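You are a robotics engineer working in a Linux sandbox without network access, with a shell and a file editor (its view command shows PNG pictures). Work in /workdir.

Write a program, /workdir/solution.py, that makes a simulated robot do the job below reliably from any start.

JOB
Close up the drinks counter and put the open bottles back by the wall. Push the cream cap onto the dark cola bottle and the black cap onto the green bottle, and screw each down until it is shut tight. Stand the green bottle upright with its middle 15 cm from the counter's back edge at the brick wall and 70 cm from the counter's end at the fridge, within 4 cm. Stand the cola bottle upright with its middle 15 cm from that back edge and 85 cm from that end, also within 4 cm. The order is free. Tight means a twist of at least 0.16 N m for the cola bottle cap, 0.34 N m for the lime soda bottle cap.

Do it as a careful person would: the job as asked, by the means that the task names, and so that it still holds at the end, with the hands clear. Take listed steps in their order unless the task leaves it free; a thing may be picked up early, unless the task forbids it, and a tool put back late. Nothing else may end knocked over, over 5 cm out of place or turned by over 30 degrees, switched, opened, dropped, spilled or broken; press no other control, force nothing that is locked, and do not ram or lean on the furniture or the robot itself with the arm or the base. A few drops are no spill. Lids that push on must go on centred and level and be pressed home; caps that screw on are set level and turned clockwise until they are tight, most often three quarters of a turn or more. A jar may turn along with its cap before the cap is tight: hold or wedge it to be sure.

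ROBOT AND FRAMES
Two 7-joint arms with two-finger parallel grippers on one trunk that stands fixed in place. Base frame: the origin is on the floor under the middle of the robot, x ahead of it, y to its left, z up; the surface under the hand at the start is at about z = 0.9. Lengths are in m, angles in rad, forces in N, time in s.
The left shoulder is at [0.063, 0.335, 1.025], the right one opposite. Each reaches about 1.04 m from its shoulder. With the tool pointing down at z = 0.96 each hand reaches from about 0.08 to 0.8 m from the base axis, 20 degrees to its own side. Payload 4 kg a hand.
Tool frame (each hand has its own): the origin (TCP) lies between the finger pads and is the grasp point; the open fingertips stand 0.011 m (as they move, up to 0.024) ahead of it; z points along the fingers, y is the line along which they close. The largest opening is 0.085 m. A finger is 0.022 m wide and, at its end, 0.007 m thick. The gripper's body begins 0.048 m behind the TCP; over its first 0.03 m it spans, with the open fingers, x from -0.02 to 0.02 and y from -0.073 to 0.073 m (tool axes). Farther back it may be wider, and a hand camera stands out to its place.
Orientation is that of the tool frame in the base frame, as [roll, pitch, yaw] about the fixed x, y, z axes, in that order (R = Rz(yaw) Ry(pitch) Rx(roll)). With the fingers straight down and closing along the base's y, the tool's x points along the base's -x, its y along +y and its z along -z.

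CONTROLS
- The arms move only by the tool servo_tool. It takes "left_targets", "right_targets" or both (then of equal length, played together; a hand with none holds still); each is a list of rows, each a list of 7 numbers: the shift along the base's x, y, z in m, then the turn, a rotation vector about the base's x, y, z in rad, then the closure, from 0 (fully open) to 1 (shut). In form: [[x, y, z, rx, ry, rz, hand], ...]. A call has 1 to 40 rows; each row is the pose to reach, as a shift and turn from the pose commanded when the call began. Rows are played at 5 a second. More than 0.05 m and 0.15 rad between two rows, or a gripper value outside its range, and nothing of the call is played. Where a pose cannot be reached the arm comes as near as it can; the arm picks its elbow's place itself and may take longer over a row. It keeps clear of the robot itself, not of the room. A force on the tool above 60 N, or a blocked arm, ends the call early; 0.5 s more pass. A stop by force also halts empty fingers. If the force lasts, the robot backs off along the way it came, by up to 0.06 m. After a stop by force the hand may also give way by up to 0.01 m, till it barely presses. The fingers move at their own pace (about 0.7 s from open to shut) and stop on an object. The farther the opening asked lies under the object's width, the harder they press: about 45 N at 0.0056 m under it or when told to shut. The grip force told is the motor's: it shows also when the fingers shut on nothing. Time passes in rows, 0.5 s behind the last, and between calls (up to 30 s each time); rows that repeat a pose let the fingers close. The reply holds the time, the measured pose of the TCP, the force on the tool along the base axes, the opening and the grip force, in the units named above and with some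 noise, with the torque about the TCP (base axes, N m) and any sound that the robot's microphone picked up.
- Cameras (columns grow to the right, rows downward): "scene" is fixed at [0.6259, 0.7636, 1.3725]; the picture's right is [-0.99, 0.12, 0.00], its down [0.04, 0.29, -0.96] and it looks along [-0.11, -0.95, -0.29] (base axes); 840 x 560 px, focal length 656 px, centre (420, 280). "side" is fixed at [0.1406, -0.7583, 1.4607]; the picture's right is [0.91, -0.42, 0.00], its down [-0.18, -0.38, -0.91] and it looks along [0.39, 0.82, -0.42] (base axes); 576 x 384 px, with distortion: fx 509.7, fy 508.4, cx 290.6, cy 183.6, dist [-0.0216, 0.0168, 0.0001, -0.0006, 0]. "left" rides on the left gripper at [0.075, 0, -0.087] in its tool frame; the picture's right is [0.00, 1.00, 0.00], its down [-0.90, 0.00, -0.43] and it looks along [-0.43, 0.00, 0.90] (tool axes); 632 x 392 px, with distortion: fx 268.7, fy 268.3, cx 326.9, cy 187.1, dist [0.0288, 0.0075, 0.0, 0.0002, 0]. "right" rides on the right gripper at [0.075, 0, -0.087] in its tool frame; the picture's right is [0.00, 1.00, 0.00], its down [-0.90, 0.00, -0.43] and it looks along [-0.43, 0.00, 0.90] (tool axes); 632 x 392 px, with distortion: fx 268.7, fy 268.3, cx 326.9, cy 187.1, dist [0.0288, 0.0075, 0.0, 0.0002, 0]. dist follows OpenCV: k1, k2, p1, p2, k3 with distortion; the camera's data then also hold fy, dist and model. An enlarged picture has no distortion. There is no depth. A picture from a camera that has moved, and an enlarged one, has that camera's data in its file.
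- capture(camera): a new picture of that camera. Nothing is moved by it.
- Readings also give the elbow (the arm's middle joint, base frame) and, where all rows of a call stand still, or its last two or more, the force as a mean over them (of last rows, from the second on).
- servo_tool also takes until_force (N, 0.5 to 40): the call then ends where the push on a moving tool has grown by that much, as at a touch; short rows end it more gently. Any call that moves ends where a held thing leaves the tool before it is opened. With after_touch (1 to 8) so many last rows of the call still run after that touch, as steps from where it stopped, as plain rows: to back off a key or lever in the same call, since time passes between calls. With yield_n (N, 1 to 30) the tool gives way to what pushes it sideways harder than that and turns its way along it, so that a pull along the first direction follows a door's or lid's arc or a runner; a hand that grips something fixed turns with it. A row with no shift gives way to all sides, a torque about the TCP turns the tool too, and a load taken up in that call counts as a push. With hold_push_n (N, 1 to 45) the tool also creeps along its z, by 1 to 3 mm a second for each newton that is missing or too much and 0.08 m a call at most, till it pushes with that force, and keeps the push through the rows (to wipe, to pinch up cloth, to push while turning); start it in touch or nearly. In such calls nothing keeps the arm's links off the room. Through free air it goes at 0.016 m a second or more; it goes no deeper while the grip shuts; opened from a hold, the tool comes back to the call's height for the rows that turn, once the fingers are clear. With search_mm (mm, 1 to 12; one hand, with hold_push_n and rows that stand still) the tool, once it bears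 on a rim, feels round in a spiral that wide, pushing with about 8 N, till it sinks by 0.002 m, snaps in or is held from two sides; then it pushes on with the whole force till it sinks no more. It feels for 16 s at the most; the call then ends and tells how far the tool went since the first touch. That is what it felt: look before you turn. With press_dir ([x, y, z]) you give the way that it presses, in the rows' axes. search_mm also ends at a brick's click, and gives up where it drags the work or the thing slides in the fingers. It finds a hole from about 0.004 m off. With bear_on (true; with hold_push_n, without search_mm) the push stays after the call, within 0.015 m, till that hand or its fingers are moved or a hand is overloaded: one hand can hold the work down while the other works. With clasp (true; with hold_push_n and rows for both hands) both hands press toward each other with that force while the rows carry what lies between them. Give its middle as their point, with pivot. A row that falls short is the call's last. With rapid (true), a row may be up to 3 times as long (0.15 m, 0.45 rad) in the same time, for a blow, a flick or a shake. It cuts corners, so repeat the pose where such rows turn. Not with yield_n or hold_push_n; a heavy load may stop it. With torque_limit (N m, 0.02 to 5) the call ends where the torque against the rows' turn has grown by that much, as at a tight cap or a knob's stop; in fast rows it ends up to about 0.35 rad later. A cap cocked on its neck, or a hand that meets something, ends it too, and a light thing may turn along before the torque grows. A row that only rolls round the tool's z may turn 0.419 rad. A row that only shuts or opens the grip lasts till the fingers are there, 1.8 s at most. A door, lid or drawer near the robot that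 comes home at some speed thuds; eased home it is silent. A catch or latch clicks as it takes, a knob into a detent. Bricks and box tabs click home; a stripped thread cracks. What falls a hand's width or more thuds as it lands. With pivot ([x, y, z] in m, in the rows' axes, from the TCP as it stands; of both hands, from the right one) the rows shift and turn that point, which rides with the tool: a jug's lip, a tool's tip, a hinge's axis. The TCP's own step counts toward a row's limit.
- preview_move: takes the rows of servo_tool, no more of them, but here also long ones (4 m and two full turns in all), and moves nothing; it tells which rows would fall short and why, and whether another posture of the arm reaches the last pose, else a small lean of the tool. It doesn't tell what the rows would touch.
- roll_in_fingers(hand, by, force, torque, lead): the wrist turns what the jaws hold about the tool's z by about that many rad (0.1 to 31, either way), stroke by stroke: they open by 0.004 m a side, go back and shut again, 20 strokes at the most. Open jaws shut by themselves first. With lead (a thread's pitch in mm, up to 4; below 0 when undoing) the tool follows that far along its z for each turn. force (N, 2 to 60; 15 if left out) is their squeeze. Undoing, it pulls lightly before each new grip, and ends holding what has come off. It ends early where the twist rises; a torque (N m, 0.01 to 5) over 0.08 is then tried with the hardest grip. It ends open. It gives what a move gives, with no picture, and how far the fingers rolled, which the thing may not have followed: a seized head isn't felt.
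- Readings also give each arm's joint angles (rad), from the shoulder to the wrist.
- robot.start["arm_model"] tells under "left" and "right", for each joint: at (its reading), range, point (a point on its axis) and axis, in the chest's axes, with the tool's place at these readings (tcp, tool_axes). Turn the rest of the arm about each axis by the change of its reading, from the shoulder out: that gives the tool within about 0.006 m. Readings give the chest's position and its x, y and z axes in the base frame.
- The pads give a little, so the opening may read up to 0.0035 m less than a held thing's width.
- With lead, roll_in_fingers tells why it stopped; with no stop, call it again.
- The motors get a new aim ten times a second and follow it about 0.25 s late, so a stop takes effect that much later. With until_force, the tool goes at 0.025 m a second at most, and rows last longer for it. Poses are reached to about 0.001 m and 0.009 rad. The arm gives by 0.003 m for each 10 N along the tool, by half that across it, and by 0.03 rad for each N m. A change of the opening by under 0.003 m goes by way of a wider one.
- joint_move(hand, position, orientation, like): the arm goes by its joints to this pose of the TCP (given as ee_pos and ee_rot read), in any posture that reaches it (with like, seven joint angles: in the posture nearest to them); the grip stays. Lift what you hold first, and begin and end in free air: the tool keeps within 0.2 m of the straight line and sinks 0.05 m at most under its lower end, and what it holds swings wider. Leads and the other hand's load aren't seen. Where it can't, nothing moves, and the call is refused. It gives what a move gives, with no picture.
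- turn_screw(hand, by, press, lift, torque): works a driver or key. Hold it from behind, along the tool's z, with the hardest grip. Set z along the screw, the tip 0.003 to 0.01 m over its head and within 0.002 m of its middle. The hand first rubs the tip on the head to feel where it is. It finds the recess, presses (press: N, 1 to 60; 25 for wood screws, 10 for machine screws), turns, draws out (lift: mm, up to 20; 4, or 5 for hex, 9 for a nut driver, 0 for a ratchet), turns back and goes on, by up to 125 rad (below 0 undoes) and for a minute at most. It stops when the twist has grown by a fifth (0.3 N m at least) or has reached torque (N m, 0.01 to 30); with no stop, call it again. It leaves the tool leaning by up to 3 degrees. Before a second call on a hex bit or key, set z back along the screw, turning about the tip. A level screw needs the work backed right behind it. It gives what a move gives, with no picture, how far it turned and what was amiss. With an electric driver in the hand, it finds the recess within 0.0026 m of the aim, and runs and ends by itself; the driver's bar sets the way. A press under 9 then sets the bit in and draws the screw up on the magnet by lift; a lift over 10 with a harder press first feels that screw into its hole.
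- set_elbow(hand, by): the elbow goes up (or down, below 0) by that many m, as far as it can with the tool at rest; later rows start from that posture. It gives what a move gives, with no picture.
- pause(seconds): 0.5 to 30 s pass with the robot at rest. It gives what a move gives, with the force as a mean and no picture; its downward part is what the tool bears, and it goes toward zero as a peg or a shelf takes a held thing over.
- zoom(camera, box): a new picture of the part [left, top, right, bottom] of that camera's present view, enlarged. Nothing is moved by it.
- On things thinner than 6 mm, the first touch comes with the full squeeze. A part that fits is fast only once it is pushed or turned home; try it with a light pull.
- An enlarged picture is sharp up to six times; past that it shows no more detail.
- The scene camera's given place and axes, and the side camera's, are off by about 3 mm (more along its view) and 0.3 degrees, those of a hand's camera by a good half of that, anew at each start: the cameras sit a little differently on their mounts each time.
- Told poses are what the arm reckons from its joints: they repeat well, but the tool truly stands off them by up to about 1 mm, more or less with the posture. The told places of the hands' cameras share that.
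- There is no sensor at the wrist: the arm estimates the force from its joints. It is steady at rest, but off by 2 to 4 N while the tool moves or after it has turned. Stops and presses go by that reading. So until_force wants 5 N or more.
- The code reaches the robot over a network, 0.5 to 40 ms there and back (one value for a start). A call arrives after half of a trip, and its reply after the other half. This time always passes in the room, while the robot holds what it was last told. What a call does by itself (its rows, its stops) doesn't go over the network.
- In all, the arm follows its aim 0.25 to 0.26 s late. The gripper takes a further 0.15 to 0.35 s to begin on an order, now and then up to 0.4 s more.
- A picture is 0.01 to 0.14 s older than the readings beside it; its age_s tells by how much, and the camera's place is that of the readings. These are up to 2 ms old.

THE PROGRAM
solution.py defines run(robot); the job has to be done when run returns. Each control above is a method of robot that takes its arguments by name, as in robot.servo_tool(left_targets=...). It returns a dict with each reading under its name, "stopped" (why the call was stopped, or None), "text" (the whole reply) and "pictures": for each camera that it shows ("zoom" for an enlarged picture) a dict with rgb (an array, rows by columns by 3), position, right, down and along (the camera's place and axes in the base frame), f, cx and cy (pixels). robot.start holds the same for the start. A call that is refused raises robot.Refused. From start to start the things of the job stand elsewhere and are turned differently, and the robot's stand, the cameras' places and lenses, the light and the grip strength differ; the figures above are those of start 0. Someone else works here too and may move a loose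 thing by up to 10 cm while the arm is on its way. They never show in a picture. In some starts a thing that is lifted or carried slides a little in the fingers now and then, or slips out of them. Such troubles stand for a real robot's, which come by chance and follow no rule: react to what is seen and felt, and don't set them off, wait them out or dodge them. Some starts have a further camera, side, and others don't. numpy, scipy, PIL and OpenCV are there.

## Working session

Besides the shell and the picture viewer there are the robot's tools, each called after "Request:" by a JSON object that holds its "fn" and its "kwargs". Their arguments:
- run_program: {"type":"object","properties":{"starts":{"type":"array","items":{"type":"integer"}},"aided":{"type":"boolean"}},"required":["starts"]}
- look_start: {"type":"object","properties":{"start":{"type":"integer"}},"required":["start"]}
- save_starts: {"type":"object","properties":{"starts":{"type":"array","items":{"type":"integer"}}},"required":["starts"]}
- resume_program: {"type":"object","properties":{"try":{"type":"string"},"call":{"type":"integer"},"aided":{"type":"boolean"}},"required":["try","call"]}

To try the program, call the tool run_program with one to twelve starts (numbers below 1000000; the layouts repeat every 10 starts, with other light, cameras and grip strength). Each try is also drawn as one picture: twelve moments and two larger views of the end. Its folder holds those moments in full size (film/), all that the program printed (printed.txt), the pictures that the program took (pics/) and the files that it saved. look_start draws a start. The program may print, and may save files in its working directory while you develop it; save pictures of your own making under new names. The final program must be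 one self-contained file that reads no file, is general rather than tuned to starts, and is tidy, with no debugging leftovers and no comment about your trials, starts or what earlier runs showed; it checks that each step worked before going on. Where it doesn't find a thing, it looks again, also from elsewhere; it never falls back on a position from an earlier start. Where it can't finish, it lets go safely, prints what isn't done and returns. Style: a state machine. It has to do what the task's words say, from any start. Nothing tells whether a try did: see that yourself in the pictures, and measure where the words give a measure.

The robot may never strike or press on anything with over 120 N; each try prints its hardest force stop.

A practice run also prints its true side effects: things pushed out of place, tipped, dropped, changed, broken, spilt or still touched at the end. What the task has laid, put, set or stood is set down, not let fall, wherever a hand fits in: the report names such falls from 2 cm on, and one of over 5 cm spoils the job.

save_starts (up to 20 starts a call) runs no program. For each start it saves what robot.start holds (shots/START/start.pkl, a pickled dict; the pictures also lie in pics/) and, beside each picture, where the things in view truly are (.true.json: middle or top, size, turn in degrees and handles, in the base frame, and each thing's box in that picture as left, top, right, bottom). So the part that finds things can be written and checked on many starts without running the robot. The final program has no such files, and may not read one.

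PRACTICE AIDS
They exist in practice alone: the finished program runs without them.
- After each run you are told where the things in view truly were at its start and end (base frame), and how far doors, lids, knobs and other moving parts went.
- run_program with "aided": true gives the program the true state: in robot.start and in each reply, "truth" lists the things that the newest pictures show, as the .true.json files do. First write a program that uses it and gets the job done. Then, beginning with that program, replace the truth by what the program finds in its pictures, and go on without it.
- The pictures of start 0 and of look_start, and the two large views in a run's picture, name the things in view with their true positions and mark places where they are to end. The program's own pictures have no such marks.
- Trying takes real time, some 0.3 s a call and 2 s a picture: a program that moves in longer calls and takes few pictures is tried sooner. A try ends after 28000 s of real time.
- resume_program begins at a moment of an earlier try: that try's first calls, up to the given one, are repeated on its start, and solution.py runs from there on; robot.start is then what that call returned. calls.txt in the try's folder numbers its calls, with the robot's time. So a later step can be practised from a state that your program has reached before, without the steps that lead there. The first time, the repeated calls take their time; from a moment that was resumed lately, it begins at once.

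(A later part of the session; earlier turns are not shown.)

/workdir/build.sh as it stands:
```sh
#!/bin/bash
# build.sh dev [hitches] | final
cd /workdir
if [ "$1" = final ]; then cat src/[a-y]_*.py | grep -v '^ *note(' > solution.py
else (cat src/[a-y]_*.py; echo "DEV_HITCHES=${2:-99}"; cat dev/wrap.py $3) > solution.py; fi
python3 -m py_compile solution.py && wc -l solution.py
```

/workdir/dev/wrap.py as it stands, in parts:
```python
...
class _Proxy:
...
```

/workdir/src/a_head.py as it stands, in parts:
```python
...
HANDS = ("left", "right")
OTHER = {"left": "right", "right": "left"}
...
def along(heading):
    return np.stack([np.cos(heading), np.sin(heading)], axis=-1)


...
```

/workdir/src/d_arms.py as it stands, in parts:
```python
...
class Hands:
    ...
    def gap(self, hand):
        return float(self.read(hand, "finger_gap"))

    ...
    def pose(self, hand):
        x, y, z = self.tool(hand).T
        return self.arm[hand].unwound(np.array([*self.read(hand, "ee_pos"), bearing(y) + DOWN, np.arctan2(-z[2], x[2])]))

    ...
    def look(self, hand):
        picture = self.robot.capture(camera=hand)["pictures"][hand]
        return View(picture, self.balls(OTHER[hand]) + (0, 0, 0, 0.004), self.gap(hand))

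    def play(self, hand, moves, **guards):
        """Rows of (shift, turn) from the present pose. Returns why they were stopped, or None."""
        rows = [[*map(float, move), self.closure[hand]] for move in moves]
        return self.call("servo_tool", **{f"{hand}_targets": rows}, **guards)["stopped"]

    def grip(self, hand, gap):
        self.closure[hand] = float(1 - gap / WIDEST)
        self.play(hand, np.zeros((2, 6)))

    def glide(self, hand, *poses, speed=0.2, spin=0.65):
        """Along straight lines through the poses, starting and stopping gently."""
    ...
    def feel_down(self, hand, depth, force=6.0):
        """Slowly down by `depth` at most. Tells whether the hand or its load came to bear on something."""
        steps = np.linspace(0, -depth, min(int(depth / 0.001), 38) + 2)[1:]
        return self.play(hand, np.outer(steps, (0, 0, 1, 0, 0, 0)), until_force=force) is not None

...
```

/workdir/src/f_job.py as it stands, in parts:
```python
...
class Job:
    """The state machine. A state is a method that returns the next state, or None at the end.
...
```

```bash
cd /workdir; for d in runs/017*; do grep -v -E "view|t=None|glide|cap|/grip" $d/log.txt | cut -c1-105 | head -24; done
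```

```text
      T cola bottle [0.518, 0.065, 0.987] yaw -163.0 tilt 0
      T lime soda bottle [0.635, 0.037, 0.998] yaw 14.0 tilt 0
3 t=89.1 lean R [0.523, 0.0669, 0.9696] F[-3.3, -2.4, 7.7] M[-0.11, 0.2, -0.13] gap 0.0562 7.7N el [ 0.18
      T cola bottle [0.524, 0.066, 0.989] yaw -161.0 tilt 4
7 t=94.8 lean R [0.528, 0.0671, 0.9637] F[-1.7, -5.2, -0.4] M[0.07, 0.29, 0.53] gap 0.0558 2.6N el [ 0.19
      STOP stopped in row 12 (right hand): the held thing left the tool; the commanded pose is now the me
      T cola bottle [0.526, 0.066, 0.989] yaw -158.0 tilt 5
      T cola bottle [0.527, 0.066, 0.989] yaw -158.0 tilt 5
      T cola bottle [0.519, 0.065, 0.988] yaw -158.0 tilt 0
11 t=100.7 lean R [0.5365, 0.0688, 0.9461] F[0.0, -4.1, 3.0] M[-0.17, 0.39, 0.55] gap 0.0554 1.5N el [ 0.
      T cola bottle [0.519, 0.065, 0.987] yaw -157.0 tilt 0
      T cola bottle [0.52, 0.065, 0.988] yaw -157.0 tilt 0
      T cola bottle [0.52, 0.065, 0.987] yaw -157.0 tilt 0
15 t=106.7 lean R [0.5164, 0.0645, 0.9414] F[6.1, -1.8, 6.9] M[-0.04, 0.65, 0.12] gap 0.0554 0.0N el [ 0.
      T cola bottle [0.517, 0.063, 0.987] yaw -155.0 tilt 0
      T cola bottle [0.516, 0.064, 0.988] yaw -155.0 tilt 0
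      T cola bottle [0.516, 0.064, 0.987] yaw -155.0 tilt 0
19 t=113.3 lean R [0.5064, 0.0635, 0.9415] F[5.4, -1.2, 7.6] M[-0.25, 0.75, 0.18] gap 0.0558 1.2N el [ 0.
      T cola bottle [0.511, 0.063, 0.988] yaw -155.0 tilt 0
      T cola bottle [0.51, 0.063, 0.988] yaw -155.0 tilt 0
      T cola bottle [0.51, 0.063, 0.987] yaw -155.0 tilt 0
23 t=119.7 lean R [0.5156, 0.066, 0.9402] F[-4.3, -0.8, 8.4] M[-0.36, 1.19, -0.21] gap 0.0554 0.3N el [ 0
      T cola bottle [0.512, 0.064, 0.987] yaw -156.0 tilt 0
      T cola bottle [0.514, 0.063, 0.988] yaw -156.0 tilt 0
```

```bash
cd /workdir; cat > dev/tilt.py <<'E'
def run(robot):
    robot = _Proxy(robot)
    job = Job(robot); H = job.hands
    h = min(HANDS, key=lambda k: H.pose(k)[2]); o = OTHER[h]; H.closure[h] = 1.0
    p0 = H.pose(h); g = H.gap(h)
    H.look(h)
    def lean(d):
        H.grip(h, H.gap(h) - 0.0042)
        H.play(h, np.linspace((0, 0, -0.002, 0, 0, 0), (*(d * along(p0[3])), -0.007, 0, 0, 0), 10))
        H.grip(h, 0.0)
        H.look(h)
        H.glide(h, H.pose(h) + (0, 0, 0.008, 0, 0), speed=0.04)
        H.feel_down(h, 0.02)
    for seq in ((0.012, 0.012, -0.024), (-0.015, 0.015), (0.033, -0.033)):
        H.grip(h, 0.07)
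        H.glide(h, H.pose(h) * (1, 1, 0, 1, 1) + (0, 0, 0.985, 0, 0), speed=0.04)
        H.grip(h, 0.0); H.look(h)
        for d in seq: lean(d)
E
./build.sh dev 6 dev/tilt.py
```

```text
1387 solution.py
```

Request:
{"fn": "resume_program", "kwargs": {"try": "013_start19", "call": 31, "aided": true}}

```text
start 19: the program crashed; ended at 95 s after 10 calls; force stops 0; side effects: cola bottle is still touched; picture: runs/018_start19/film.png
truly, at the start (base frame, m): cola bottle middle [0.518, 0.062, 0.987], turned -165.0 degrees; lime soda bottle middle [0.635, 0.037, 0.998], turned 14.0 degrees; counter top [0.61, 0.187, 0.9], turned -90.0 degrees; lime soda bottle cap middle [0.41, -0.195, 0.907], turned -90.0 degrees; cola bottle cap middle [0.41, 0.165, 0.907], turned -90.0 degrees; stirrer tub lid middle [0.579, -0.261, 0.904], turned -90.0 degrees
truly, at the end (base frame, m): cola bottle middle [0.529, 0.066, 0.988], turned -162.0 degrees; lime soda bottle middle [0.635, 0.037, 0.998], turned 14.0 degrees; counter top [0.61, 0.187, 0.9], turned -90.0 degrees; cola bottle cap middle [0.41, 0.165, 0.907], turned -90.0 degrees; top wide unit drawer middle [0.561, -0.105, 0.776], slid to 0.0 (shut 0.0, open 0.685); stirrer tub lid middle [0.579, -0.261, 0.904], turned -90.0 degrees; mug middle [0.65, 0.4, 0.947], turned -110.0 degrees; second wide unit drawer middle [0.561, -0.105, 0.632], slid to 0.0 (shut 0.0, open 0.685); coffee jar middle [0.8, 0.385, 0.981], turned -90.0 degrees; coffee jar lid middle [0.8, 0.385, 1.053], turned -90.0 degrees; paper cup middle [0.55, 0.53, 0.956], turned -90.0 degrees; coffee stirrer middle [0.741, -0.312, 0.959], turned 52.0 degrees; coffee stirrer middle [0.74, -0.315, 0.959], turned 58.0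 degrees; coffee stirrer middle [0.728, -0.322, 0.958], turned 84.0 degrees; coffee stirrer middle [0.736, -0.323, 0.956], turned 93.0 degrees; coffee stirrer middle [0.718, -0.333, 0.958], turned 105.0 degrees
truly, parts that move: top wide unit drawer slides from 0 (shut) to 685 (open) mm: 0 at the start, 0 to 0 on the way, 0 at the end; second wide unit drawer slides from 0 (shut) to 685 (open) mm: 0 at the start, 0 to 0 on the way, 0 at the end
Traceback (most recent call last):
  File "solution.py", line 1387, in run
    for d in seq: lean(d)
                  ~~~~^^^
  File "solution.py", line 1381, in lean
    H.glide(h, H.pose(h) + (0, 0, 0.008, 0, 0), speed=0.04)
    ~~~~~~~^^^^^^^^^^^^^^^^^^^^^^^^^^^^^^^^^^^^^^^^^^^^^^^^
  File "solution.py", line 700, in glide
    self._check_arrival(hand, way[-1])
    ~~~~~~~~~~~~~~~~~~~^^^^^^^^^^^^^^^
  File "solution.py", line 725, in _check_arrival
    raise Hitch(f"the {hand} hand fell short of its pose")
<run_path>.Hitch: the right hand fell short of its pose
```

```bash
cd /workdir; for d in runs/018*; do grep -A1 -E " lean [LR]" $d/log.txt | grep -v -e '--' | cut -c1-105 | head -24; done
```

```text
7 t=93.0 lean R [0.5268, 0.068, 0.9852] F[-5.2, -3.6, 12.5] M[-0.23, 0.41, 0.05] gap 0.0566 23.6N el [ 0.
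      T cola bottle [0.528, 0.067, 0.988] yaw -162.0 tilt 2
```

```bash
cd /workdir && cat build.sh && wc -l src/*.py && cat src/a_head.py src/d_arms.py
```

```text
#!/bin/bash
# build.sh dev [hitches] | final
cd /workdir
if [ "$1" = final ]; then cat src/[a-y]_*.py | grep -v '^ *note(' > solution.py
else (cat src/[a-y]_*.py; echo "DEV_HITCHES=${2:-99}"; cat dev/wrap.py $3) > solution.py; fi
python3 -m py_compile solution.py && wc -l solution.py
  131 src/a_head.py
  240 src/b_view.py
  166 src/c_counter.py
  189 src/d_arms.py
  171 src/e_plan.py
  414 src/f_job.py
 1311 total
"""Cap the two open bottles and stand them by the brick wall.

For each bottle one hand holds the body from the side while the other fetches the cap, sets it
on the neck and screws it down; the holding hand then carries the bottle to its place. Things,
clutter and the counter's edges are found in the hand cameras' pictures. `Job` is the state
machine: each state checks its own result and names the next state.

A hand's pose is written (x, y, z, heading, pitch): the fingers close along a level line, point
along `heading` and dip by `pitch` (DOWN is straight down), with the camera on the upper side.
"""
from dataclasses import dataclass, field, replace

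import cv2
import numpy as np
from scipy import ndimage, sparse
from scipy.sparse.csgraph import dijkstra
from scipy.spatial.transform import Rotation

HANDS = ("left", "right")
OTHER = {"left": "right", "right": "left"}
SIDE = {"left": 1.0, "right": -1.0}
DOWN = np.pi / 2
UP = np.array([0.0, 0.0, 1.0])

COUNTER_Z = 0.9
FROM_WALL = 0.15
CAP_RADIUS, CAP_HEIGHT = 0.016, 0.015
CAP_SEAT = 0.009                          # how far a loose cap sinks over the neck
RING_RADIUS, RING_DEPTH = 0.014, 0.014    # the band that the cap has left on the neck, under the rim


@dataclass(eq=False)
class Bottle:
    name: str
    cap_name: str
    cap_cue: str            # the colour cue of its cap and of the ring on its neck
    radius: float
    height: float
    from_end: float
    tight_twist: float
    least_score: float      # of its pattern, for it to count as seen
    xy: np.ndarray = None
    cap_xy: np.ndarray = None
    goal: np.ndarray = None
    cap_on: bool = False
    tight: bool = False
    setbacks: dict = field(default_factory=lambda: dict.fromkeys(HANDS, 0.0))

    @property
    def in_place(self):
        return self.xy is not None and self.goal is not None and norm(self.xy - self.goal) < 0.022

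    @property
    def top(self):
        """Its height with the cap set on."""
        return self.height - CAP_SEAT + CAP_HEIGHT


def job_bottles():
    return [Bottle("green bottle", "black cap", "black", 0.0265, 0.196, 0.70, 0.34, 0.22),
            Bottle("cola bottle", "cream cap", "cream", 0.029, 0.175, 0.85, 0.16, 0.17)]


# ---------------------------------------------------------------- geometry

def norm(v):
    return np.linalg.norm(v, axis=-1)


def wrap(angle):
    return (angle + np.pi) % (2 * np.pi) - np.pi


def ramp(value, zero, one):
    return np.clip((value - zero) / (one - zero), 0.0, 1.0)


def along(heading):
    return np.stack([np.cos(heading), np.sin(heading)], axis=-1)


def bearing(v):
    return np.arctan2(v[..., 1], v[..., 0])


def above(xy, height):
    """Points at a height over the counter."""
    xy = np.asarray(xy, float)
    return np.concatenate([xy, np.full(xy.shape[:-1] + (1,), COUNTER_Z + height)], axis=-1)


def mesh(*axes):
    return np.stack(np.meshgrid(*axes, indexing="ij"), axis=-1)


def square(centre, half, step):
    offsets = np.arange(-half, half + step / 2, step)
    return mesh(centre[0] + offsets, centre[1] + offsets).reshape(-1, 2)


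def pose_at(xy, height, heading, pitch):
    """Hand poses with the TCP at a height over the counter."""
    x, y = np.moveaxis(np.asarray(xy, float), -1, 0)
    return np.stack(np.broadcast_arrays(x, y, COUNTER_Z + height, heading, pitch), axis=-1)


def tool_axes(pose):
    """The tool's x, y and z as the columns of a matrix."""
    level = along(pose[..., 3]) @ np.eye(2, 3)
    cos, sin = np.cos(pose[..., 4:]), np.sin(pose[..., 4:])
    x, z = level * sin + UP * cos, level * cos - UP * sin
    return np.stack([x, np.cross(z, x), z], axis=-1)


def beads(a, b, radius, count):
    """A rod as a row of balls (x, y, z, radius)."""
    centres = np.linspace(a, b, count, axis=-2)
    return np.concatenate([centres, np.full(centres.shape[:-1] + (1,), radius)], axis=-1)


def gap_between(balls, others):
    """How far each set of balls stays from one other set."""
    apart = norm(balls[..., None, :3] - others[:, :3]) - balls[..., None, 3] - others[:, 3]
    return apart.min(axis=(-1, -2))


def bottle_balls(bottle, margin=0.0):
    return np.vstack([beads(above(bottle.xy, 0.015), above(bottle.xy, 0.12), bottle.radius + margin, 7),
                      beads(above(bottle.xy, 0.12), above(bottle.xy, bottle.height - 0.008), 0.019 + margin, 6)])



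# ---------------------------------------------------------------- the arms

WIDEST = 0.085
ROWS_PER_SECOND = 5


class Hitch(Exception):
    """A step did not come out as it should."""


class Arm:
    """One arm's geometry, with the elbow kept up."""

    def __init__(self, hand, start):
        model = start["arm_model"][hand]
        chest, chest_axes = np.array(start["chest position"]), np.array(start["chest axes"])
        self.zero = np.array(model["at"])
        self.limits = np.array(model["range"]).T
        self.points = chest + np.array(model["point"]) @ chest_axes
        self.axes = np.array(model["axis"]) @ chest_axes
        self.tcp = chest + np.array(model["tcp"]) @ chest_axes
        self.tool = (np.array(model["tool_axes"]) @ chest_axes).T
        self.shoulder = self.points[1]
        self.upper_arm, self.forearm, self.hand = norm(np.diff([*self.points[1::2], self.tcp], axis=0))

    def wrist(self, pose):
        return pose[..., :3] - self.hand * tool_axes(pose)[..., 2]

    def elbow(self, pose):
        reach = self.wrist(pose) - self.shoulder
        length = norm(reach)[..., None]
        out = reach / length
        up = UP - out * out[..., 2:]
        part = (self.upper_arm ** 2 - self.forearm ** 2 + length ** 2) / (2 * length)
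        rise = np.sqrt(np.maximum(self.upper_arm ** 2 - part ** 2, 0.0))
        return self.shoulder + part * out + rise * up / (norm(up)[..., None] + 1e-9)

    def twist(self, pose):
        """How far the hand's heading is turned from the line of the arm."""
        return wrap(pose[..., 3] - bearing(self.wrist(pose) - self.shoulder))

    def unwound(self, pose):
        """The same pose, with the heading counted as the wrist has to turn to it."""
        return np.array([*pose[:3], bearing(self.wrist(pose) - self.shoulder) + self.twist(pose), pose[4]])

    def ease(self, pose):
        """1 for poses well inside the joints' range and away from a straight wrist, 0 at the limit."""
        wrist = self.wrist(pose)
        reach = norm(wrist - self.shoulder)
        straight = np.sum((wrist - self.elbow(pose)) * tool_axes(pose)[..., 2], axis=-1) / self.forearm
        bend = np.arccos(np.clip(straight, -1, 1))
        spare_twist = np.where(pose[..., 4] > 1.0, 2.9, 2.4) - np.abs(self.twist(pose))
        off_other_shoulder = norm(wrist[..., :2] - self.shoulder[:2] * (1, -1))
        return np.min([ramp(reach, 0.26, 0.31), ramp(reach, 0.71, 0.66), ramp(bend, 0.25, 0.45),
                       ramp(bend, 1.99, 1.85), ramp(spare_twist, 0.0, 0.3), ramp(wrist[..., 0], 0.1, 0.16),
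                       ramp(off_other_shoulder, 0.2, 0.3)], axis=0)

    def balls(self, pose, gap=WIDEST, elbow=None):
        """Balls that enclose the fingers, the hand with its camera, and the arm."""
        finger = [(0, gap / 2 + 0.004, 0.005, 0.012), (0, gap / 2 + 0.008, -0.018, 0.016),
                  (0, gap / 4 + 0.03, -0.045, 0.022), (0, 0.046, -0.075, 0.028)]
        body = [(0.077, 0, -0.1, 0.033), (0.05, 0, -0.16, 0.048)]
        local = np.vstack([finger, np.multiply(finger, (1, -1, 1, 1)), body,
                           beads((0, 0, -0.1), (0, 0, -self.hand), 0.05, 6)])
        centres = pose[..., None, :3] + local[:, :3] @ np.swapaxes(tool_axes(pose), -1, -2)
        radii = np.broadcast_to(local[:, 3:], centres.shape[:-1] + (1,))
        elbow = self.elbow(pose) if elbow is None else np.asarray(elbow)
        return np.concatenate([np.concatenate([centres, radii], axis=-1), beads(self.wrist(pose), elbow, 0.06, 6),
                               beads(elbow, self.shoulder, 0.065, 7)], axis=-2)

    def _forward(self, angles):
        turn, shift, points, axes = np.eye(3), np.zeros(3), [], []
        turns = Rotation.from_rotvec(self.axes * (angles - self.zero)[:, None]).as_matrix()
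        for point, axis, joint in zip(self.points, self.axes, turns):
            points.append(turn @ point + shift)
            axes.append(turn @ axis)
            shift, turn = shift + turn @ (point - joint @ point), turn @ joint
        return turn @ self.tcp + shift, turn @ self.tool, np.array(points), np.array(axes)

    def posture(self, pose):
        """Joint angles for the pose: the upper arm untwisted, the wrist of a level hand bent upward."""
        swivel, found = bearing(self.wrist(pose) - self.shoulder) * self.axes[0, 2], []
        for wrist in ((0, 1.5, 0), (0, 1.5, 2), (0, 1.5, -2), (0, -1, 0), (1.5, -1.3, 0), (-1.5, -1.3, 0)):
            angles = np.array([swivel, 0.5, 0.0, 1.6, *wrist])
            for _ in range(40):
                tcp, tool, points, axes = self._forward(angles)
                error = np.append(pose[:3] - tcp, Rotation.from_matrix(tool_axes(pose) @ tool.T).as_rotvec())
                if norm(error) < 1e-3:
                    found.append(angles)
                    break
                jacobian = np.vstack([np.cross(axes, tcp - points).T, axes.T]) * (np.arange(7) != 2)
                step = jacobian.T @ np.linalg.solve(jacobian @ jacobian.T + 1e-3 * np.eye(6), error)
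                angles = np.clip(angles + step / max(1.0, 2 * np.abs(step).max()), *self.limits)
        if not found:
            raise Hitch("a pose is out of reach")
        level = pose[4] < 0.2
        return min(found, key=lambda angles: angles[5] if level else abs(angles[4]))


class Hands:
    """The robot's controls, in terms of hand poses; every free move is checked to have arrived."""

    def __init__(self, robot):
        self.robot = robot
        self.reading = robot.start
        self.arm = {hand: Arm(hand, robot.start) for hand in HANDS}
        self.closure = dict.fromkeys(HANDS, 0.0)

    def call(self, control, **arguments):
        try:
            self.reading = getattr(self.robot, control)(**arguments)
        except self.robot.Refused as refusal:
            raise Hitch(f"{control} was refused: {refusal}") from None
        return self.reading

    def read(self, hand, name):
        return np.array(self.reading[f"{hand}_{name}"], float)

    def gap(self, hand):
        return float(self.read(hand, "finger_gap"))

    def tool(self, hand):
        return Rotation.from_euler("xyz", self.read(hand, "ee_rot")).as_matrix()

    def pose(self, hand):
        x, y, z = self.tool(hand).T
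        return self.arm[hand].unwound(np.array([*self.read(hand, "ee_pos"), bearing(y) + DOWN, np.arctan2(-z[2], x[2])]))

    def balls(self, hand):
        return self.arm[hand].balls(self.pose(hand), self.gap(hand), self.read(hand, "elbow"))

    def look(self, hand):
        picture = self.robot.capture(camera=hand)["pictures"][hand]
        return View(picture, self.balls(OTHER[hand]) + (0, 0, 0, 0.004), self.gap(hand))

    def play(self, hand, moves, **guards):
        """Rows of (shift, turn) from the present pose. Returns why they were stopped, or None."""
        rows = [[*map(float, move), self.closure[hand]] for move in moves]
        return self.call("servo_tool", **{f"{hand}_targets": rows}, **guards)["stopped"]

    def grip(self, hand, gap):
        self.closure[hand] = float(1 - gap / WIDEST)
        self.play(hand, np.zeros((2, 6)))

    def glide(self, hand, *poses, speed=0.2, spin=0.65):
        """Along straight lines through the poses, starting and stopping gently."""
        way = np.array([self.pose(hand)] + [self.arm[hand].unwound(pose) for pose in poses])
        steps = np.diff(way, axis=0)
        times = np.append(0.0, np.cumsum(np.maximum(norm(steps[:, :3]) / speed, norm(steps[:, 3:]) / spin) + 1e-6))
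        count = int(np.ceil(times[-1] * ROWS_PER_SECOND)) + 2
        paces = np.minimum(np.minimum(np.arange(count), np.arange(count)[::-1]) + 1, 3)
        ticks = np.cumsum(paces) / paces.sum() * times[-1]
        rows = np.column_stack([np.interp(ticks, times, column) for column in way.T])
        position, tool = way[0, :3], self.tool(hand)
        while len(rows):
            turns = Rotation.from_matrix(tool_axes(rows[:40]) @ tool.T).as_rotvec()
            count = int(np.cumprod(norm(turns) < 2.9).sum())
            stopped = self.play(hand, np.hstack([rows[:count, :3] - position, turns[:count]]))
            if stopped:
                raise Hitch(f"the {hand} hand was stopped: {stopped}")
            position, tool, rows = rows[count - 1, :3], tool_axes(rows[count - 1]), rows[count:]
        self._check_arrival(hand, way[-1])

    def swing(self, hand, pose):
        """By the joints, high over the counter, into the arm's usual posture."""
        arm, now = self.arm[hand], self.pose(hand)
        if abs(pose[4] - now[4]) > 1.1:
            self.swing(hand, (now + arm.unwound(pose)) / 2)
        orientation = Rotation.from_matrix(tool_axes(pose)).as_euler("xyz")
        self.call("joint_move", hand=hand, position=pose[:3].tolist(), orientation=orientation.tolist(),
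                  like=arm.posture(pose).tolist())
        self._check_arrival(hand, pose)

    def raise_elbow(self, hand):
        sunk = self.arm[hand].elbow(self.pose(hand))[2] - self.read(hand, "elbow")[2]
        if sunk > 0.004:
            self.call("set_elbow", hand=hand, by=float(sunk))

    def feel_down(self, hand, depth, force=6.0):
        """Slowly down by `depth` at most. Tells whether the hand or its load came to bear on something."""
        steps = np.linspace(0, -depth, min(int(depth / 0.001), 38) + 2)[1:]
        return self.play(hand, np.outer(steps, (0, 0, 1, 0, 0, 0)), until_force=force) is not None

    def _check_arrival(self, hand, pose):
        turn = Rotation.from_matrix(tool_axes(pose) @ self.tool(hand).T).magnitude()
        if norm(self.read(hand, "ee_pos") - pose[:3]) > 0.008 or turn > 0.06:
            raise Hitch(f"the {hand} hand fell short of its pose")
```

```bash
cd /workdir && cat src/f_job.py
```

```text
# ---------------------------------------------------------------- the job

CARRY_LIFT = 0.012
SIGHTING_GAP = 0.055          # of the TCP over a neck ring or a cap's middle while they are measured
NECK_OPENING = 0.044          # of the fingers round a cap that sits on its neck
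LIGHT_GRIP = 2 * CAP_RADIUS - 0.0042
WOUND_UP = 2.7                # the wrist's twist before a clockwise stroke
CLOCKWISE = (0, 0, 0, 0, 0, -1)
LEAST_CAP_SCORE = 0.3
LEAST_CONTRAST = 0.6
MOST_HITCHES = 14

PARKED = (0.2, 0.56, 1.24, 0.5, DOWN)
READY = (0.66, 0.26, 1.25, -0.15, 0.05)
LOOK_DOWN = (0.45, 0.22, 1.24, 0.0, 1.47)
LOOK_AHEAD = (0.52, 0.2, 1.25, 0.0, 0.95)
LOOK_AT_WALL = {"left": (0.56, 0.16, 1.23, -0.2, 0.25), "right": (0.56, -0.16, 1.23, -0.2, 0.25)}
LOOK_AT_END = (0.46, -0.36, 1.25, -0.9, 0.55)
FROM_ELSEWHERE = np.array([(0, 0, 0, 0, 0), (-0.08, -0.04, 0, -0.35, 0), (0.01, 0.1, -0.01, 0.3, 0)])


def mirrored(hand, pose):
    """A pose given for the left hand, for either."""
    return np.multiply(pose, (1, SIDE[hand], 1, SIDE[hand], 1))


class Job:
    """The state machine. A state is a method that returns the next state, or None at the end.
    A state whose check fails raises Hitch; the hands then let go safely and look afresh."""

    def __init__(self, robot):
        self.hands = Hands(robot)
        self.bottles = job_bottles()
        self.wall = self.end = self.counter = None
        self.surveys = 0                    # in a row, each from other lookouts
        self.chases = 0                     # of a cap that moves while the hand comes for it
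        self.bottle = self.holder = self.capper = None
        self.spot = None                    # (x, y, heading) of the holding hand at the bottle
        self.holds_bottle = self.holds_cap = False
        self.camera_error = None            # of the capping hand, along its tool's x and y
        self.cap_as_gripped = None

    def run(self):
        state, hitches = self.survey, 0
        while state and hitches <= MOST_HITCHES + 1:
            try:
                state = state()
            except Hitch as hitch:
                print(f"{state.__name__}: {hitch}")
                state, hitches = self.let_go, hitches + 1
            if state == self.survey and hitches >= MOST_HITCHES:
                break
        for bottle in self.bottles:
            if not bottle.tight:
                print(f"Not done: the {bottle.cap_name} is not tight on the {bottle.name}.")
            if not bottle.in_place:
                print(f"Not done: the {bottle.name} was not seen standing at its place by the wall.")

    # ---- states

    def survey(self):
        """Find the bottles, the loose caps, the clutter and the counter's edges."""
        hands, shift = self.hands, FROM_ELSEWHERE[self.surveys]
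        self.surveys += 1
        views = {}
        for hand in HANDS:
            hands.grip(hand, WIDEST)
            lookouts = [mirrored(hand, LOOK_DOWN + shift), mirrored(hand, LOOK_AHEAD + shift),
                        LOOK_AT_WALL[hand] + shift * (1, -0.5, 1, 0.3, 0)]
            for k in (0, 1, 2) if hands.pose(hand)[4] > 0.8 else (2, 1, 0):
                views[hand, k] = self.look_from(hand, lookouts[k])
        if self.end is None:
            self.wall = find_wall(views["left", 2], views["right", 2])
            at_end = self.look_from("right", LOOK_AT_END + shift * (1, 0.5, 1, 0.3, 0))
            if self.wall is not None:
                self.end = find_end([views["left", 2], views["right", 1], views["right", 2], at_end], self.wall)
            note("edges", self.wall, self.end)
        views = list(views.values())
        missing = self.find_things(views) + ["counter's edges"] * (self.end is None)
        if missing:
            print("survey: not found:", ", ".join(missing))
            if self.end is None or self.survey_again():
                return self.survey_again()
        known = np.vstack([self.bottle_balls(0.012)] + [np.append(above(xy, 0.007), 0.03) for xy in self.loose_caps()])
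        front = find_front(views, self.wall)
        self.counter = Counter(self.wall, self.end, front, find_clutter(views, known, self.wall, front),
                               find_clear_lids(views, known))
        for bottle in self.bottles:
            bottle.goal = self.counter.place(bottle.from_end)
        return self.plan

    def plan(self):
        """Choose the bottle to deal with, the hand that holds it and the side to take it from."""
        to_do = [bottle for bottle in self.bottles if not (bottle.tight and bottle.in_place)]
        if not to_do:
            return None
        options = []
        for bottle in (each for each in to_do if each.xy is not None and (each.cap_on or each.cap_xy is not None)):
            for hand in HANDS:
                routes = Routes(self.hands.arm[hand], self.counter, self.seen_bottles(), bottle, self.loose_caps())
                cost, way, _ = self.next_leg(routes, hand, routes.doors(bottle.xy))
                note("option", bottle.name, hand, cost)
                if way is not None:
                    options.append((cost + bottle.setbacks[hand], bottle, hand, way[0]))
        if not options:
            print("plan: no safe way to a bottle was found")
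            return self.survey_again()
        _, self.bottle, self.holder, self.spot = min(options, key=lambda option: option[0])
        self.capper, self.surveys = OTHER[self.holder], 0
        self.bottle.setbacks[self.holder] += 0.4
        return self.take_bottle

    def take_bottle(self):
        """Come down before the bottle, watching it all the way, and close the fingers on its body."""
        hands, hand, bottle = self.hands, self.holder, self.bottle
        hands.swing(self.capper, mirrored(self.capper, PARKED))
        hands.swing(hand, mirrored(hand, READY))
        hands.swing(hand, hovering(hands.arm[hand], self.spot))
        ahead, aside = along(self.spot[2]), along(self.spot[2] + DOWN)
        for back, height in ((STANDOFF, 0.25), (STANDOFF, 0.19), (STANDOFF, 0.13), (STANDOFF, HOLD_HEIGHT)):
            hands.glide(hand, holding(self.spot, back, height), speed=0.15)
            view = hands.look(hand)
            if height > 0.15:
                xy, contrast = fit_neck(view, bottle)
                score = search([view], bottle_pattern(bottle), xy, 0.0)[1] * (contrast > LEAST_CONTRAST)
                note("approach ring", bottle.name, xy, score, contrast)
            else:
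                xy, score = search([view], bottle_pattern(bottle), bottle.xy, 0.024)
                note("approach", bottle.name, xy, score)
                xy -= np.clip((xy - bottle.xy) @ ahead, -0.012, 0.012) * ahead
            if score < bottle.least_score / 2 or norm(xy - bottle.xy) > 0.01:
                raise Hitch(f"the {bottle.name} is no longer where it was")
            bottle.xy = self.spot[:2] = xy
        hands.glide(hand, holding(self.spot, 0.045), holding(self.spot), speed=0.08)
        self.grip_bottle()
        return self.carry

    def carry(self):
        """Carry the bottle, low over the counter, to the work spot or to its goal and stand it there."""
        hands, hand = self.hands, self.holder
        self.follow_loose_things([self.look_from(self.capper, mirrored(self.capper, LOOK_DOWN)), hands.look(hand)])
        routes = Routes(hands.arm[hand], self.counter, self.seen_bottles(), self.bottle, self.loose_caps())
        _, way, then = self.next_leg(routes, hand, routes.at(self.spot))
        if way is None:
            raise Hitch(f"there is no clear way for the {self.bottle.name}")
        note("way", way[0], way[-1], len(way))
        if len(way) > 1:
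            way[0] = self.spot
            lifted = holding(way, height=HOLD_HEIGHT + CARRY_LIFT)
            hands.glide(hand, lifted[0], speed=0.04)
            self.check_bottle_held()
            hands.glide(hand, *lifted[1:], speed=0.1, spin=0.4)
            self.check_bottle_held()
            hands.raise_elbow(hand)
            self.spot, self.bottle.xy = way[-1], way[-1, :2].copy()
            self.stand_bottle()
            if then == self.sight_neck:
                hands.glide(hand, holding(self.spot), speed=0.04)
                self.grip_bottle()
        return then

    def sight_neck(self):
        """Two looks from opposite sides give the neck's true place and the camera's own error."""
        hands, hand, bottle = self.hands, self.capper, self.bottle
        hands.grip(hand, CAP_OPENING)
        hands.glide(hand, self.over_neck(OVER_BOTTLES, WOUND_UP - np.pi))
        sightings = []
        for twist in (WOUND_UP - np.pi, WOUND_UP):
            pose = self.over_neck(bottle.height - RING_DEPTH + SIGHTING_GAP, twist)
            hands.glide(hand, pose)
            xy, contrast = fit_neck(hands.look(hand), bottle)
            note("ring", bottle.name, xy, contrast)
            if contrast < LEAST_CONTRAST:
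                raise Hitch(f"the neck of the {bottle.name} was not found")
            sightings.append(xy)
        bottle.xy = np.mean(sightings, axis=0)
        self.camera_error = (sightings[-1] - bottle.xy) @ tool_axes(pose)[:2, :2]
        note("neck", bottle.name, bottle.xy, self.camera_error)
        if norm(self.camera_error) > 0.009:
            raise Hitch(f"the views of the {bottle.name}'s neck disagree")
        return self.run_down if bottle.cap_on else self.fetch_cap

    def fetch_cap(self):
        """Come down over the cap, watching it all the way, pick it up and bring it over the neck."""
        hands, hand, bottle = self.hands, self.capper, self.bottle
        arm = hands.arm[hand]
        heading, room = cap_grasp(arm, self.counter, self.seen_bottles(), bottle.cap_xy, hands.balls(self.holder))
        note("cap grasp", heading, room)
        if room <= 0:
            raise Hitch(f"there is no room to pick up the {bottle.cap_name}")
        hands.glide(hand, self.risen(hand), over(arm, bottle.cap_xy, OVER_BOTTLES, heading))
        for height in (0.15, CAP_HEIGHT / 2 + SIGHTING_GAP, 0.042):
            pose = over(arm, bottle.cap_xy, height, heading)
            hands.glide(hand, pose)
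            view = hands.look(hand)
            xy, score = search([view], cap_pattern(bottle), bottle.cap_xy, 0.13, self.bottle_balls(0.004))
            xy, contrast = fit_cap(view, bottle, xy)
            xy = xy - tool_axes(pose)[:2, :2] @ self.camera_error
            note("cap fit", bottle.cap_name, xy, score, contrast)
            if score < LEAST_CAP_SCORE:
                raise Hitch(f"the {bottle.cap_name} is no longer where it was")
            moved, bottle.cap_xy = norm(xy - bottle.cap_xy) > 0.01, xy
            if moved and self.chases < 4:
                self.chases += 1
                return self.fetch_cap
        hands.glide(hand, *(over(arm, bottle.cap_xy, height, heading) for height in (0.04, CAP_GRIP_HEIGHT)), speed=0.05)
        hands.grip(hand, 0.0)
        self.holds_cap = True
        self.check_cap_held()
        self.cap_as_gripped = self.cap_in_fingers()
        hands.glide(hand, over(arm, bottle.cap_xy, 0.06, heading), speed=0.05)
        self.check_cap_held()
        hands.glide(hand, over(arm, bottle.cap_xy, OVER_BOTTLES, heading), self.over_neck(OVER_BOTTLES, WOUND_UP), speed=0.15)
        self.check_cap_held()
        return self.set_cap

    def set_cap(self):
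        """Lower the cap over the neck, allowing for any slide in the fingers, and push it home."""
        hands, hand, bottle = self.hands, self.capper, self.bottle
        hands.glide(hand, self.over_neck(bottle.height + CAP_GRIP_HEIGHT + 0.018, WOUND_UP), speed=0.08)
        slide = self.cap_in_fingers() - self.cap_as_gripped
        note("slide", slide)
        slide *= np.abs(slide) > (0.0015, 1.0, 0.0015)
        on_rim = bottle.height + CAP_GRIP_HEIGHT - slide[2]
        pose = self.over_neck(on_rim + 0.006, WOUND_UP)
        pose[:2] -= tool_axes(pose)[:2, 0] * slide[0]
        hands.glide(hand, pose, speed=0.05)
        touched = hands.feel_down(hand, 0.03)
        note("sunk", COUNTER_Z + on_rim - hands.pose(hand)[2], touched)
        for width in (4, 9):
            if touched and hands.pose(hand)[2] > COUNTER_Z + on_rim - 0.006:
                hands.play(hand, np.zeros((10, 6)), hold_push_n=8, search_mm=width)
                note("searched", COUNTER_Z + on_rim - hands.pose(hand)[2], touched)
        self.check_cap_held()
        if not touched or hands.pose(hand)[2] > COUNTER_Z + on_rim - 0.006:
            raise Hitch(f"the {bottle.cap_name} did not go over the neck")
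        self.turn_cap(1.0, 10, hold_push_n=8, torque_limit=0.6)
        bottle.cap_on, bottle.cap_xy, self.holds_cap = True, None, False
        hands.grip(hand, NECK_OPENING)
        return self.run_down

    def run_down(self):
        """Screw the cap down with a light grip, which slips once the cap begins to bind."""
        self.wind_up()
        self.hands.grip(self.capper, LIGHT_GRIP)
        self.check_cap_held()
        self.turn_cap(4.2, 40, hold_push_n=6)
        self.hands.grip(self.capper, NECK_OPENING)
        return self.tighten

    def tighten(self):
        """Turn the cap on with a firm grip till the twist that both wrists feel, against what they
        feel once the fingers are open again, is well over what is asked."""
        hands, hand, bottle = self.hands, self.capper, self.bottle
        twists = []
        while len(twists) < 8:
            spare = hands.arm[hand].twist(hands.pose(hand)) + WOUND_UP
            if not twists or spare < 1.5:
                self.wind_up(0.8)
            hands.grip(hand, 0.0)
            self.check_cap_held()
            self.turn_cap(1.4, 40, hold_push_n=6, torque_limit=bottle.tight_twist + 0.3)
            self.turn_cap(0.08, 4)
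            loaded = self.felt_twist()
            hands.grip(hand, NECK_OPENING)
            twists.append(loaded - self.felt_twist())
            note("twist", twists[-1], hands.arm[hand].twist(hands.pose(hand)))
            if twists[-1] > bottle.tight_twist + 0.2 or sum(twists[-3:]) / 3 > bottle.tight_twist + 0.1:
                hands.glide(hand, self.risen(hand), speed=0.1)
                bottle.tight = True
                return self.carry
        raise Hitch(f"the {bottle.cap_name} did not get tight")

    def let_go(self):
        """Set down whatever the hands hold and draw them clear."""
        hands, hand = self.hands, self.capper
        if self.bottle is None:
            return self.survey
        if self.holds_cap and hands.gap(hand) > 0.005:
            arm, xy = hands.arm[hand], self.bottle.cap_xy
            heading, _ = cap_grasp(arm, self.counter, self.seen_bottles(), xy, hands.balls(self.holder))
            hands.glide(hand, self.risen(hand), *(over(arm, xy, height, heading) for height in (OVER_BOTTLES, 0.045)))
            hands.feel_down(hand, 0.025)
        self.holds_cap = False
        if hands.pose(hand)[2] < COUNTER_Z + 0.3:
            hands.grip(hand, max(hands.gap(hand), NECK_OPENING))
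            hands.glide(hand, self.risen(hand), speed=0.1)
        hands.swing(hand, mirrored(hand, PARKED))
        hand = self.holder
        if self.holds_bottle:
            self.stand_bottle()
        hands.grip(hand, WIDEST)
        pose = hands.pose(hand)
        if pose[2] < COUNTER_Z + 0.28:
            ahead = np.clip((self.spot[:2] - pose[:2]) @ along(pose[3]), 0.0, STANDOFF)
            spot = np.append(pose[:2] + ahead * along(pose[3]), pose[3])
            hands.glide(hand, holding(spot, STANDOFF, pose[2] - COUNTER_Z), speed=0.08)
            hands.glide(hand, hovering(hands.arm[hand], spot))
        hands.swing(hand, mirrored(hand, READY))
        self.bottle = None
        return self.survey

    # ---- looking

    def survey_again(self):
        return self.survey if self.surveys < len(FROM_ELSEWHERE) else None

    def look_from(self, hand, pose):
        self.hands.swing(hand, pose)
        return self.hands.look(hand)

    def seen_bottles(self):
        return [bottle for bottle in self.bottles if bottle.xy is not None]

    def loose_caps(self):
        return [bottle.cap_xy for bottle in self.bottles if bottle.cap_xy is not None]

    def bottle_balls(self, margin):
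        return np.vstack([np.empty((0, 4))] + [bottle_balls(bottle, margin) for bottle in self.seen_bottles()])

    def find_things(self, views):
        """Look for the bottles and the loose caps all over the counter; returns the names of those missing."""
        for bottle in self.bottles:
            bottle.xy = bottle.cap_xy = None
        missing = []
        for bottle in self.bottles:
            xy, score = search(views, bottle_pattern(bottle), (0.6, 0.0), 0.6, self.bottle_balls(0.0))
            note("survey", bottle.name, xy, score)
            if score > bottle.least_score:
                bottle.xy = xy
            else:
                missing.append(bottle.name)
        for bottle in (each for each in self.bottles if not each.cap_on):
            xy, score = search(views, cap_pattern(bottle), (0.6, 0.0), 0.6, self.bottle_balls(0.004))
            note("survey", bottle.cap_name, xy, score)
            if score > LEAST_CAP_SCORE:
                bottle.cap_xy = xy
            else:
                missing.append(bottle.cap_name)
        return missing

    def follow_loose_things(self, views):
        """Note where the other bottle and the loose caps are now, as far as these views show them."""
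        for bottle in (each for each in self.seen_bottles() if each is not self.bottle):
            xy, score = search(views, bottle_pattern(bottle), bottle.xy, 0.13, bottle_balls(self.bottle, 0.004))
            note("follow", bottle.name, xy, score)
            if score > 1.3 * bottle.least_score and norm(xy - bottle.xy) > 0.015:
                bottle.xy = xy
        for bottle in (each for each in self.bottles if each.cap_xy is not None):
            xy, score = search(views, cap_pattern(bottle), bottle.cap_xy, 0.13, self.bottle_balls(0.004))
            note("follow", bottle.cap_name, xy, score)
            if score > 1.5 * LEAST_CAP_SCORE and norm(xy - bottle.cap_xy) > 0.015:
                bottle.cap_xy = xy

    def cap_in_fingers(self):
        pose = self.hands.pose(self.capper)
        return fit_held_cap(self.hands.look(self.capper), self.bottle, pose, pose[2] - COUNTER_Z - CAP_GRIP_HEIGHT)

    # ---- handling

    def next_leg(self, routes, hand, entry_costs):
        """(cost, way, next state) for the next stretch that this hand should carry a bottle."""
        bottle = routes.bottle
        if bottle.tight:
            legs = [(*routes.to_goal(entry_costs), self.let_go)]
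        else:
            legs = [(*routes.to_work_spot(entry_costs, self.hands.arm[OTHER[hand]]), self.sight_neck)]
        cost, way = routes.to_open_space(entry_costs, [other.xy for other in routes.others] + self.loose_caps())
        if way is not None and norm(way[-1, :2] - bottle.xy) > 0.05:
            legs.append((cost + 3, way, self.let_go))
        return min(legs, key=lambda leg: leg[0])

    def grip_bottle(self):
        self.hands.grip(self.holder, 0.0)
        self.holds_bottle, self.chases = True, 0
        self.check_bottle_held()

    def stand_bottle(self):
        """Lower the bottle till the counter bears it, and loosen the fingers so that it stands freely."""
        self.hands.feel_down(self.holder, CARRY_LIFT + 0.012)
        self.hands.grip(self.holder, 2 * self.bottle.radius + 0.008)
        self.holds_bottle, self.spot = False, self.hands.pose(self.holder)[[0, 1, 3]]

    def check_bottle_held(self):
        if abs(self.hands.gap(self.holder) - 2 * self.bottle.radius + 0.002) > 0.005:
            raise Hitch(f"the {self.bottle.name} is not in the fingers")

    def check_cap_held(self):
        if abs(self.hands.gap(self.capper) - 2 * CAP_RADIUS + 0.001) > 0.003:
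            raise Hitch(f"the {self.bottle.cap_name} is not in the fingers")

    def over_neck(self, height, twist):
        heading = bearing(self.bottle.xy - self.hands.arm[self.capper].shoulder[:2]) + twist
        return pose_at(self.bottle.xy, height, heading, DOWN)

    def risen(self, hand):
        pose = self.hands.pose(hand)
        return over(self.hands.arm[hand], pose[:2], max(pose[2] - COUNTER_Z, OVER_BOTTLES), pose[3])

    def wind_up(self, twist=WOUND_UP):
        """Turn the open fingers back round the cap on the neck."""
        self.hands.glide(self.capper, self.over_neck(self.bottle.top + 0.004, twist), speed=0.05)

    def turn_cap(self, angle, rows, **guards):
        self.hands.play(self.capper, np.outer(np.linspace(0, angle, rows + 1)[1:], CLOCKWISE), **guards)

    def felt_twist(self):
        self.hands.call("pause", seconds=1.5)
        return (self.hands.read(self.capper, "moment")[2] - self.hands.read(self.holder, "moment")[2]) / 2


def run(robot):
    Job(robot).run()
```

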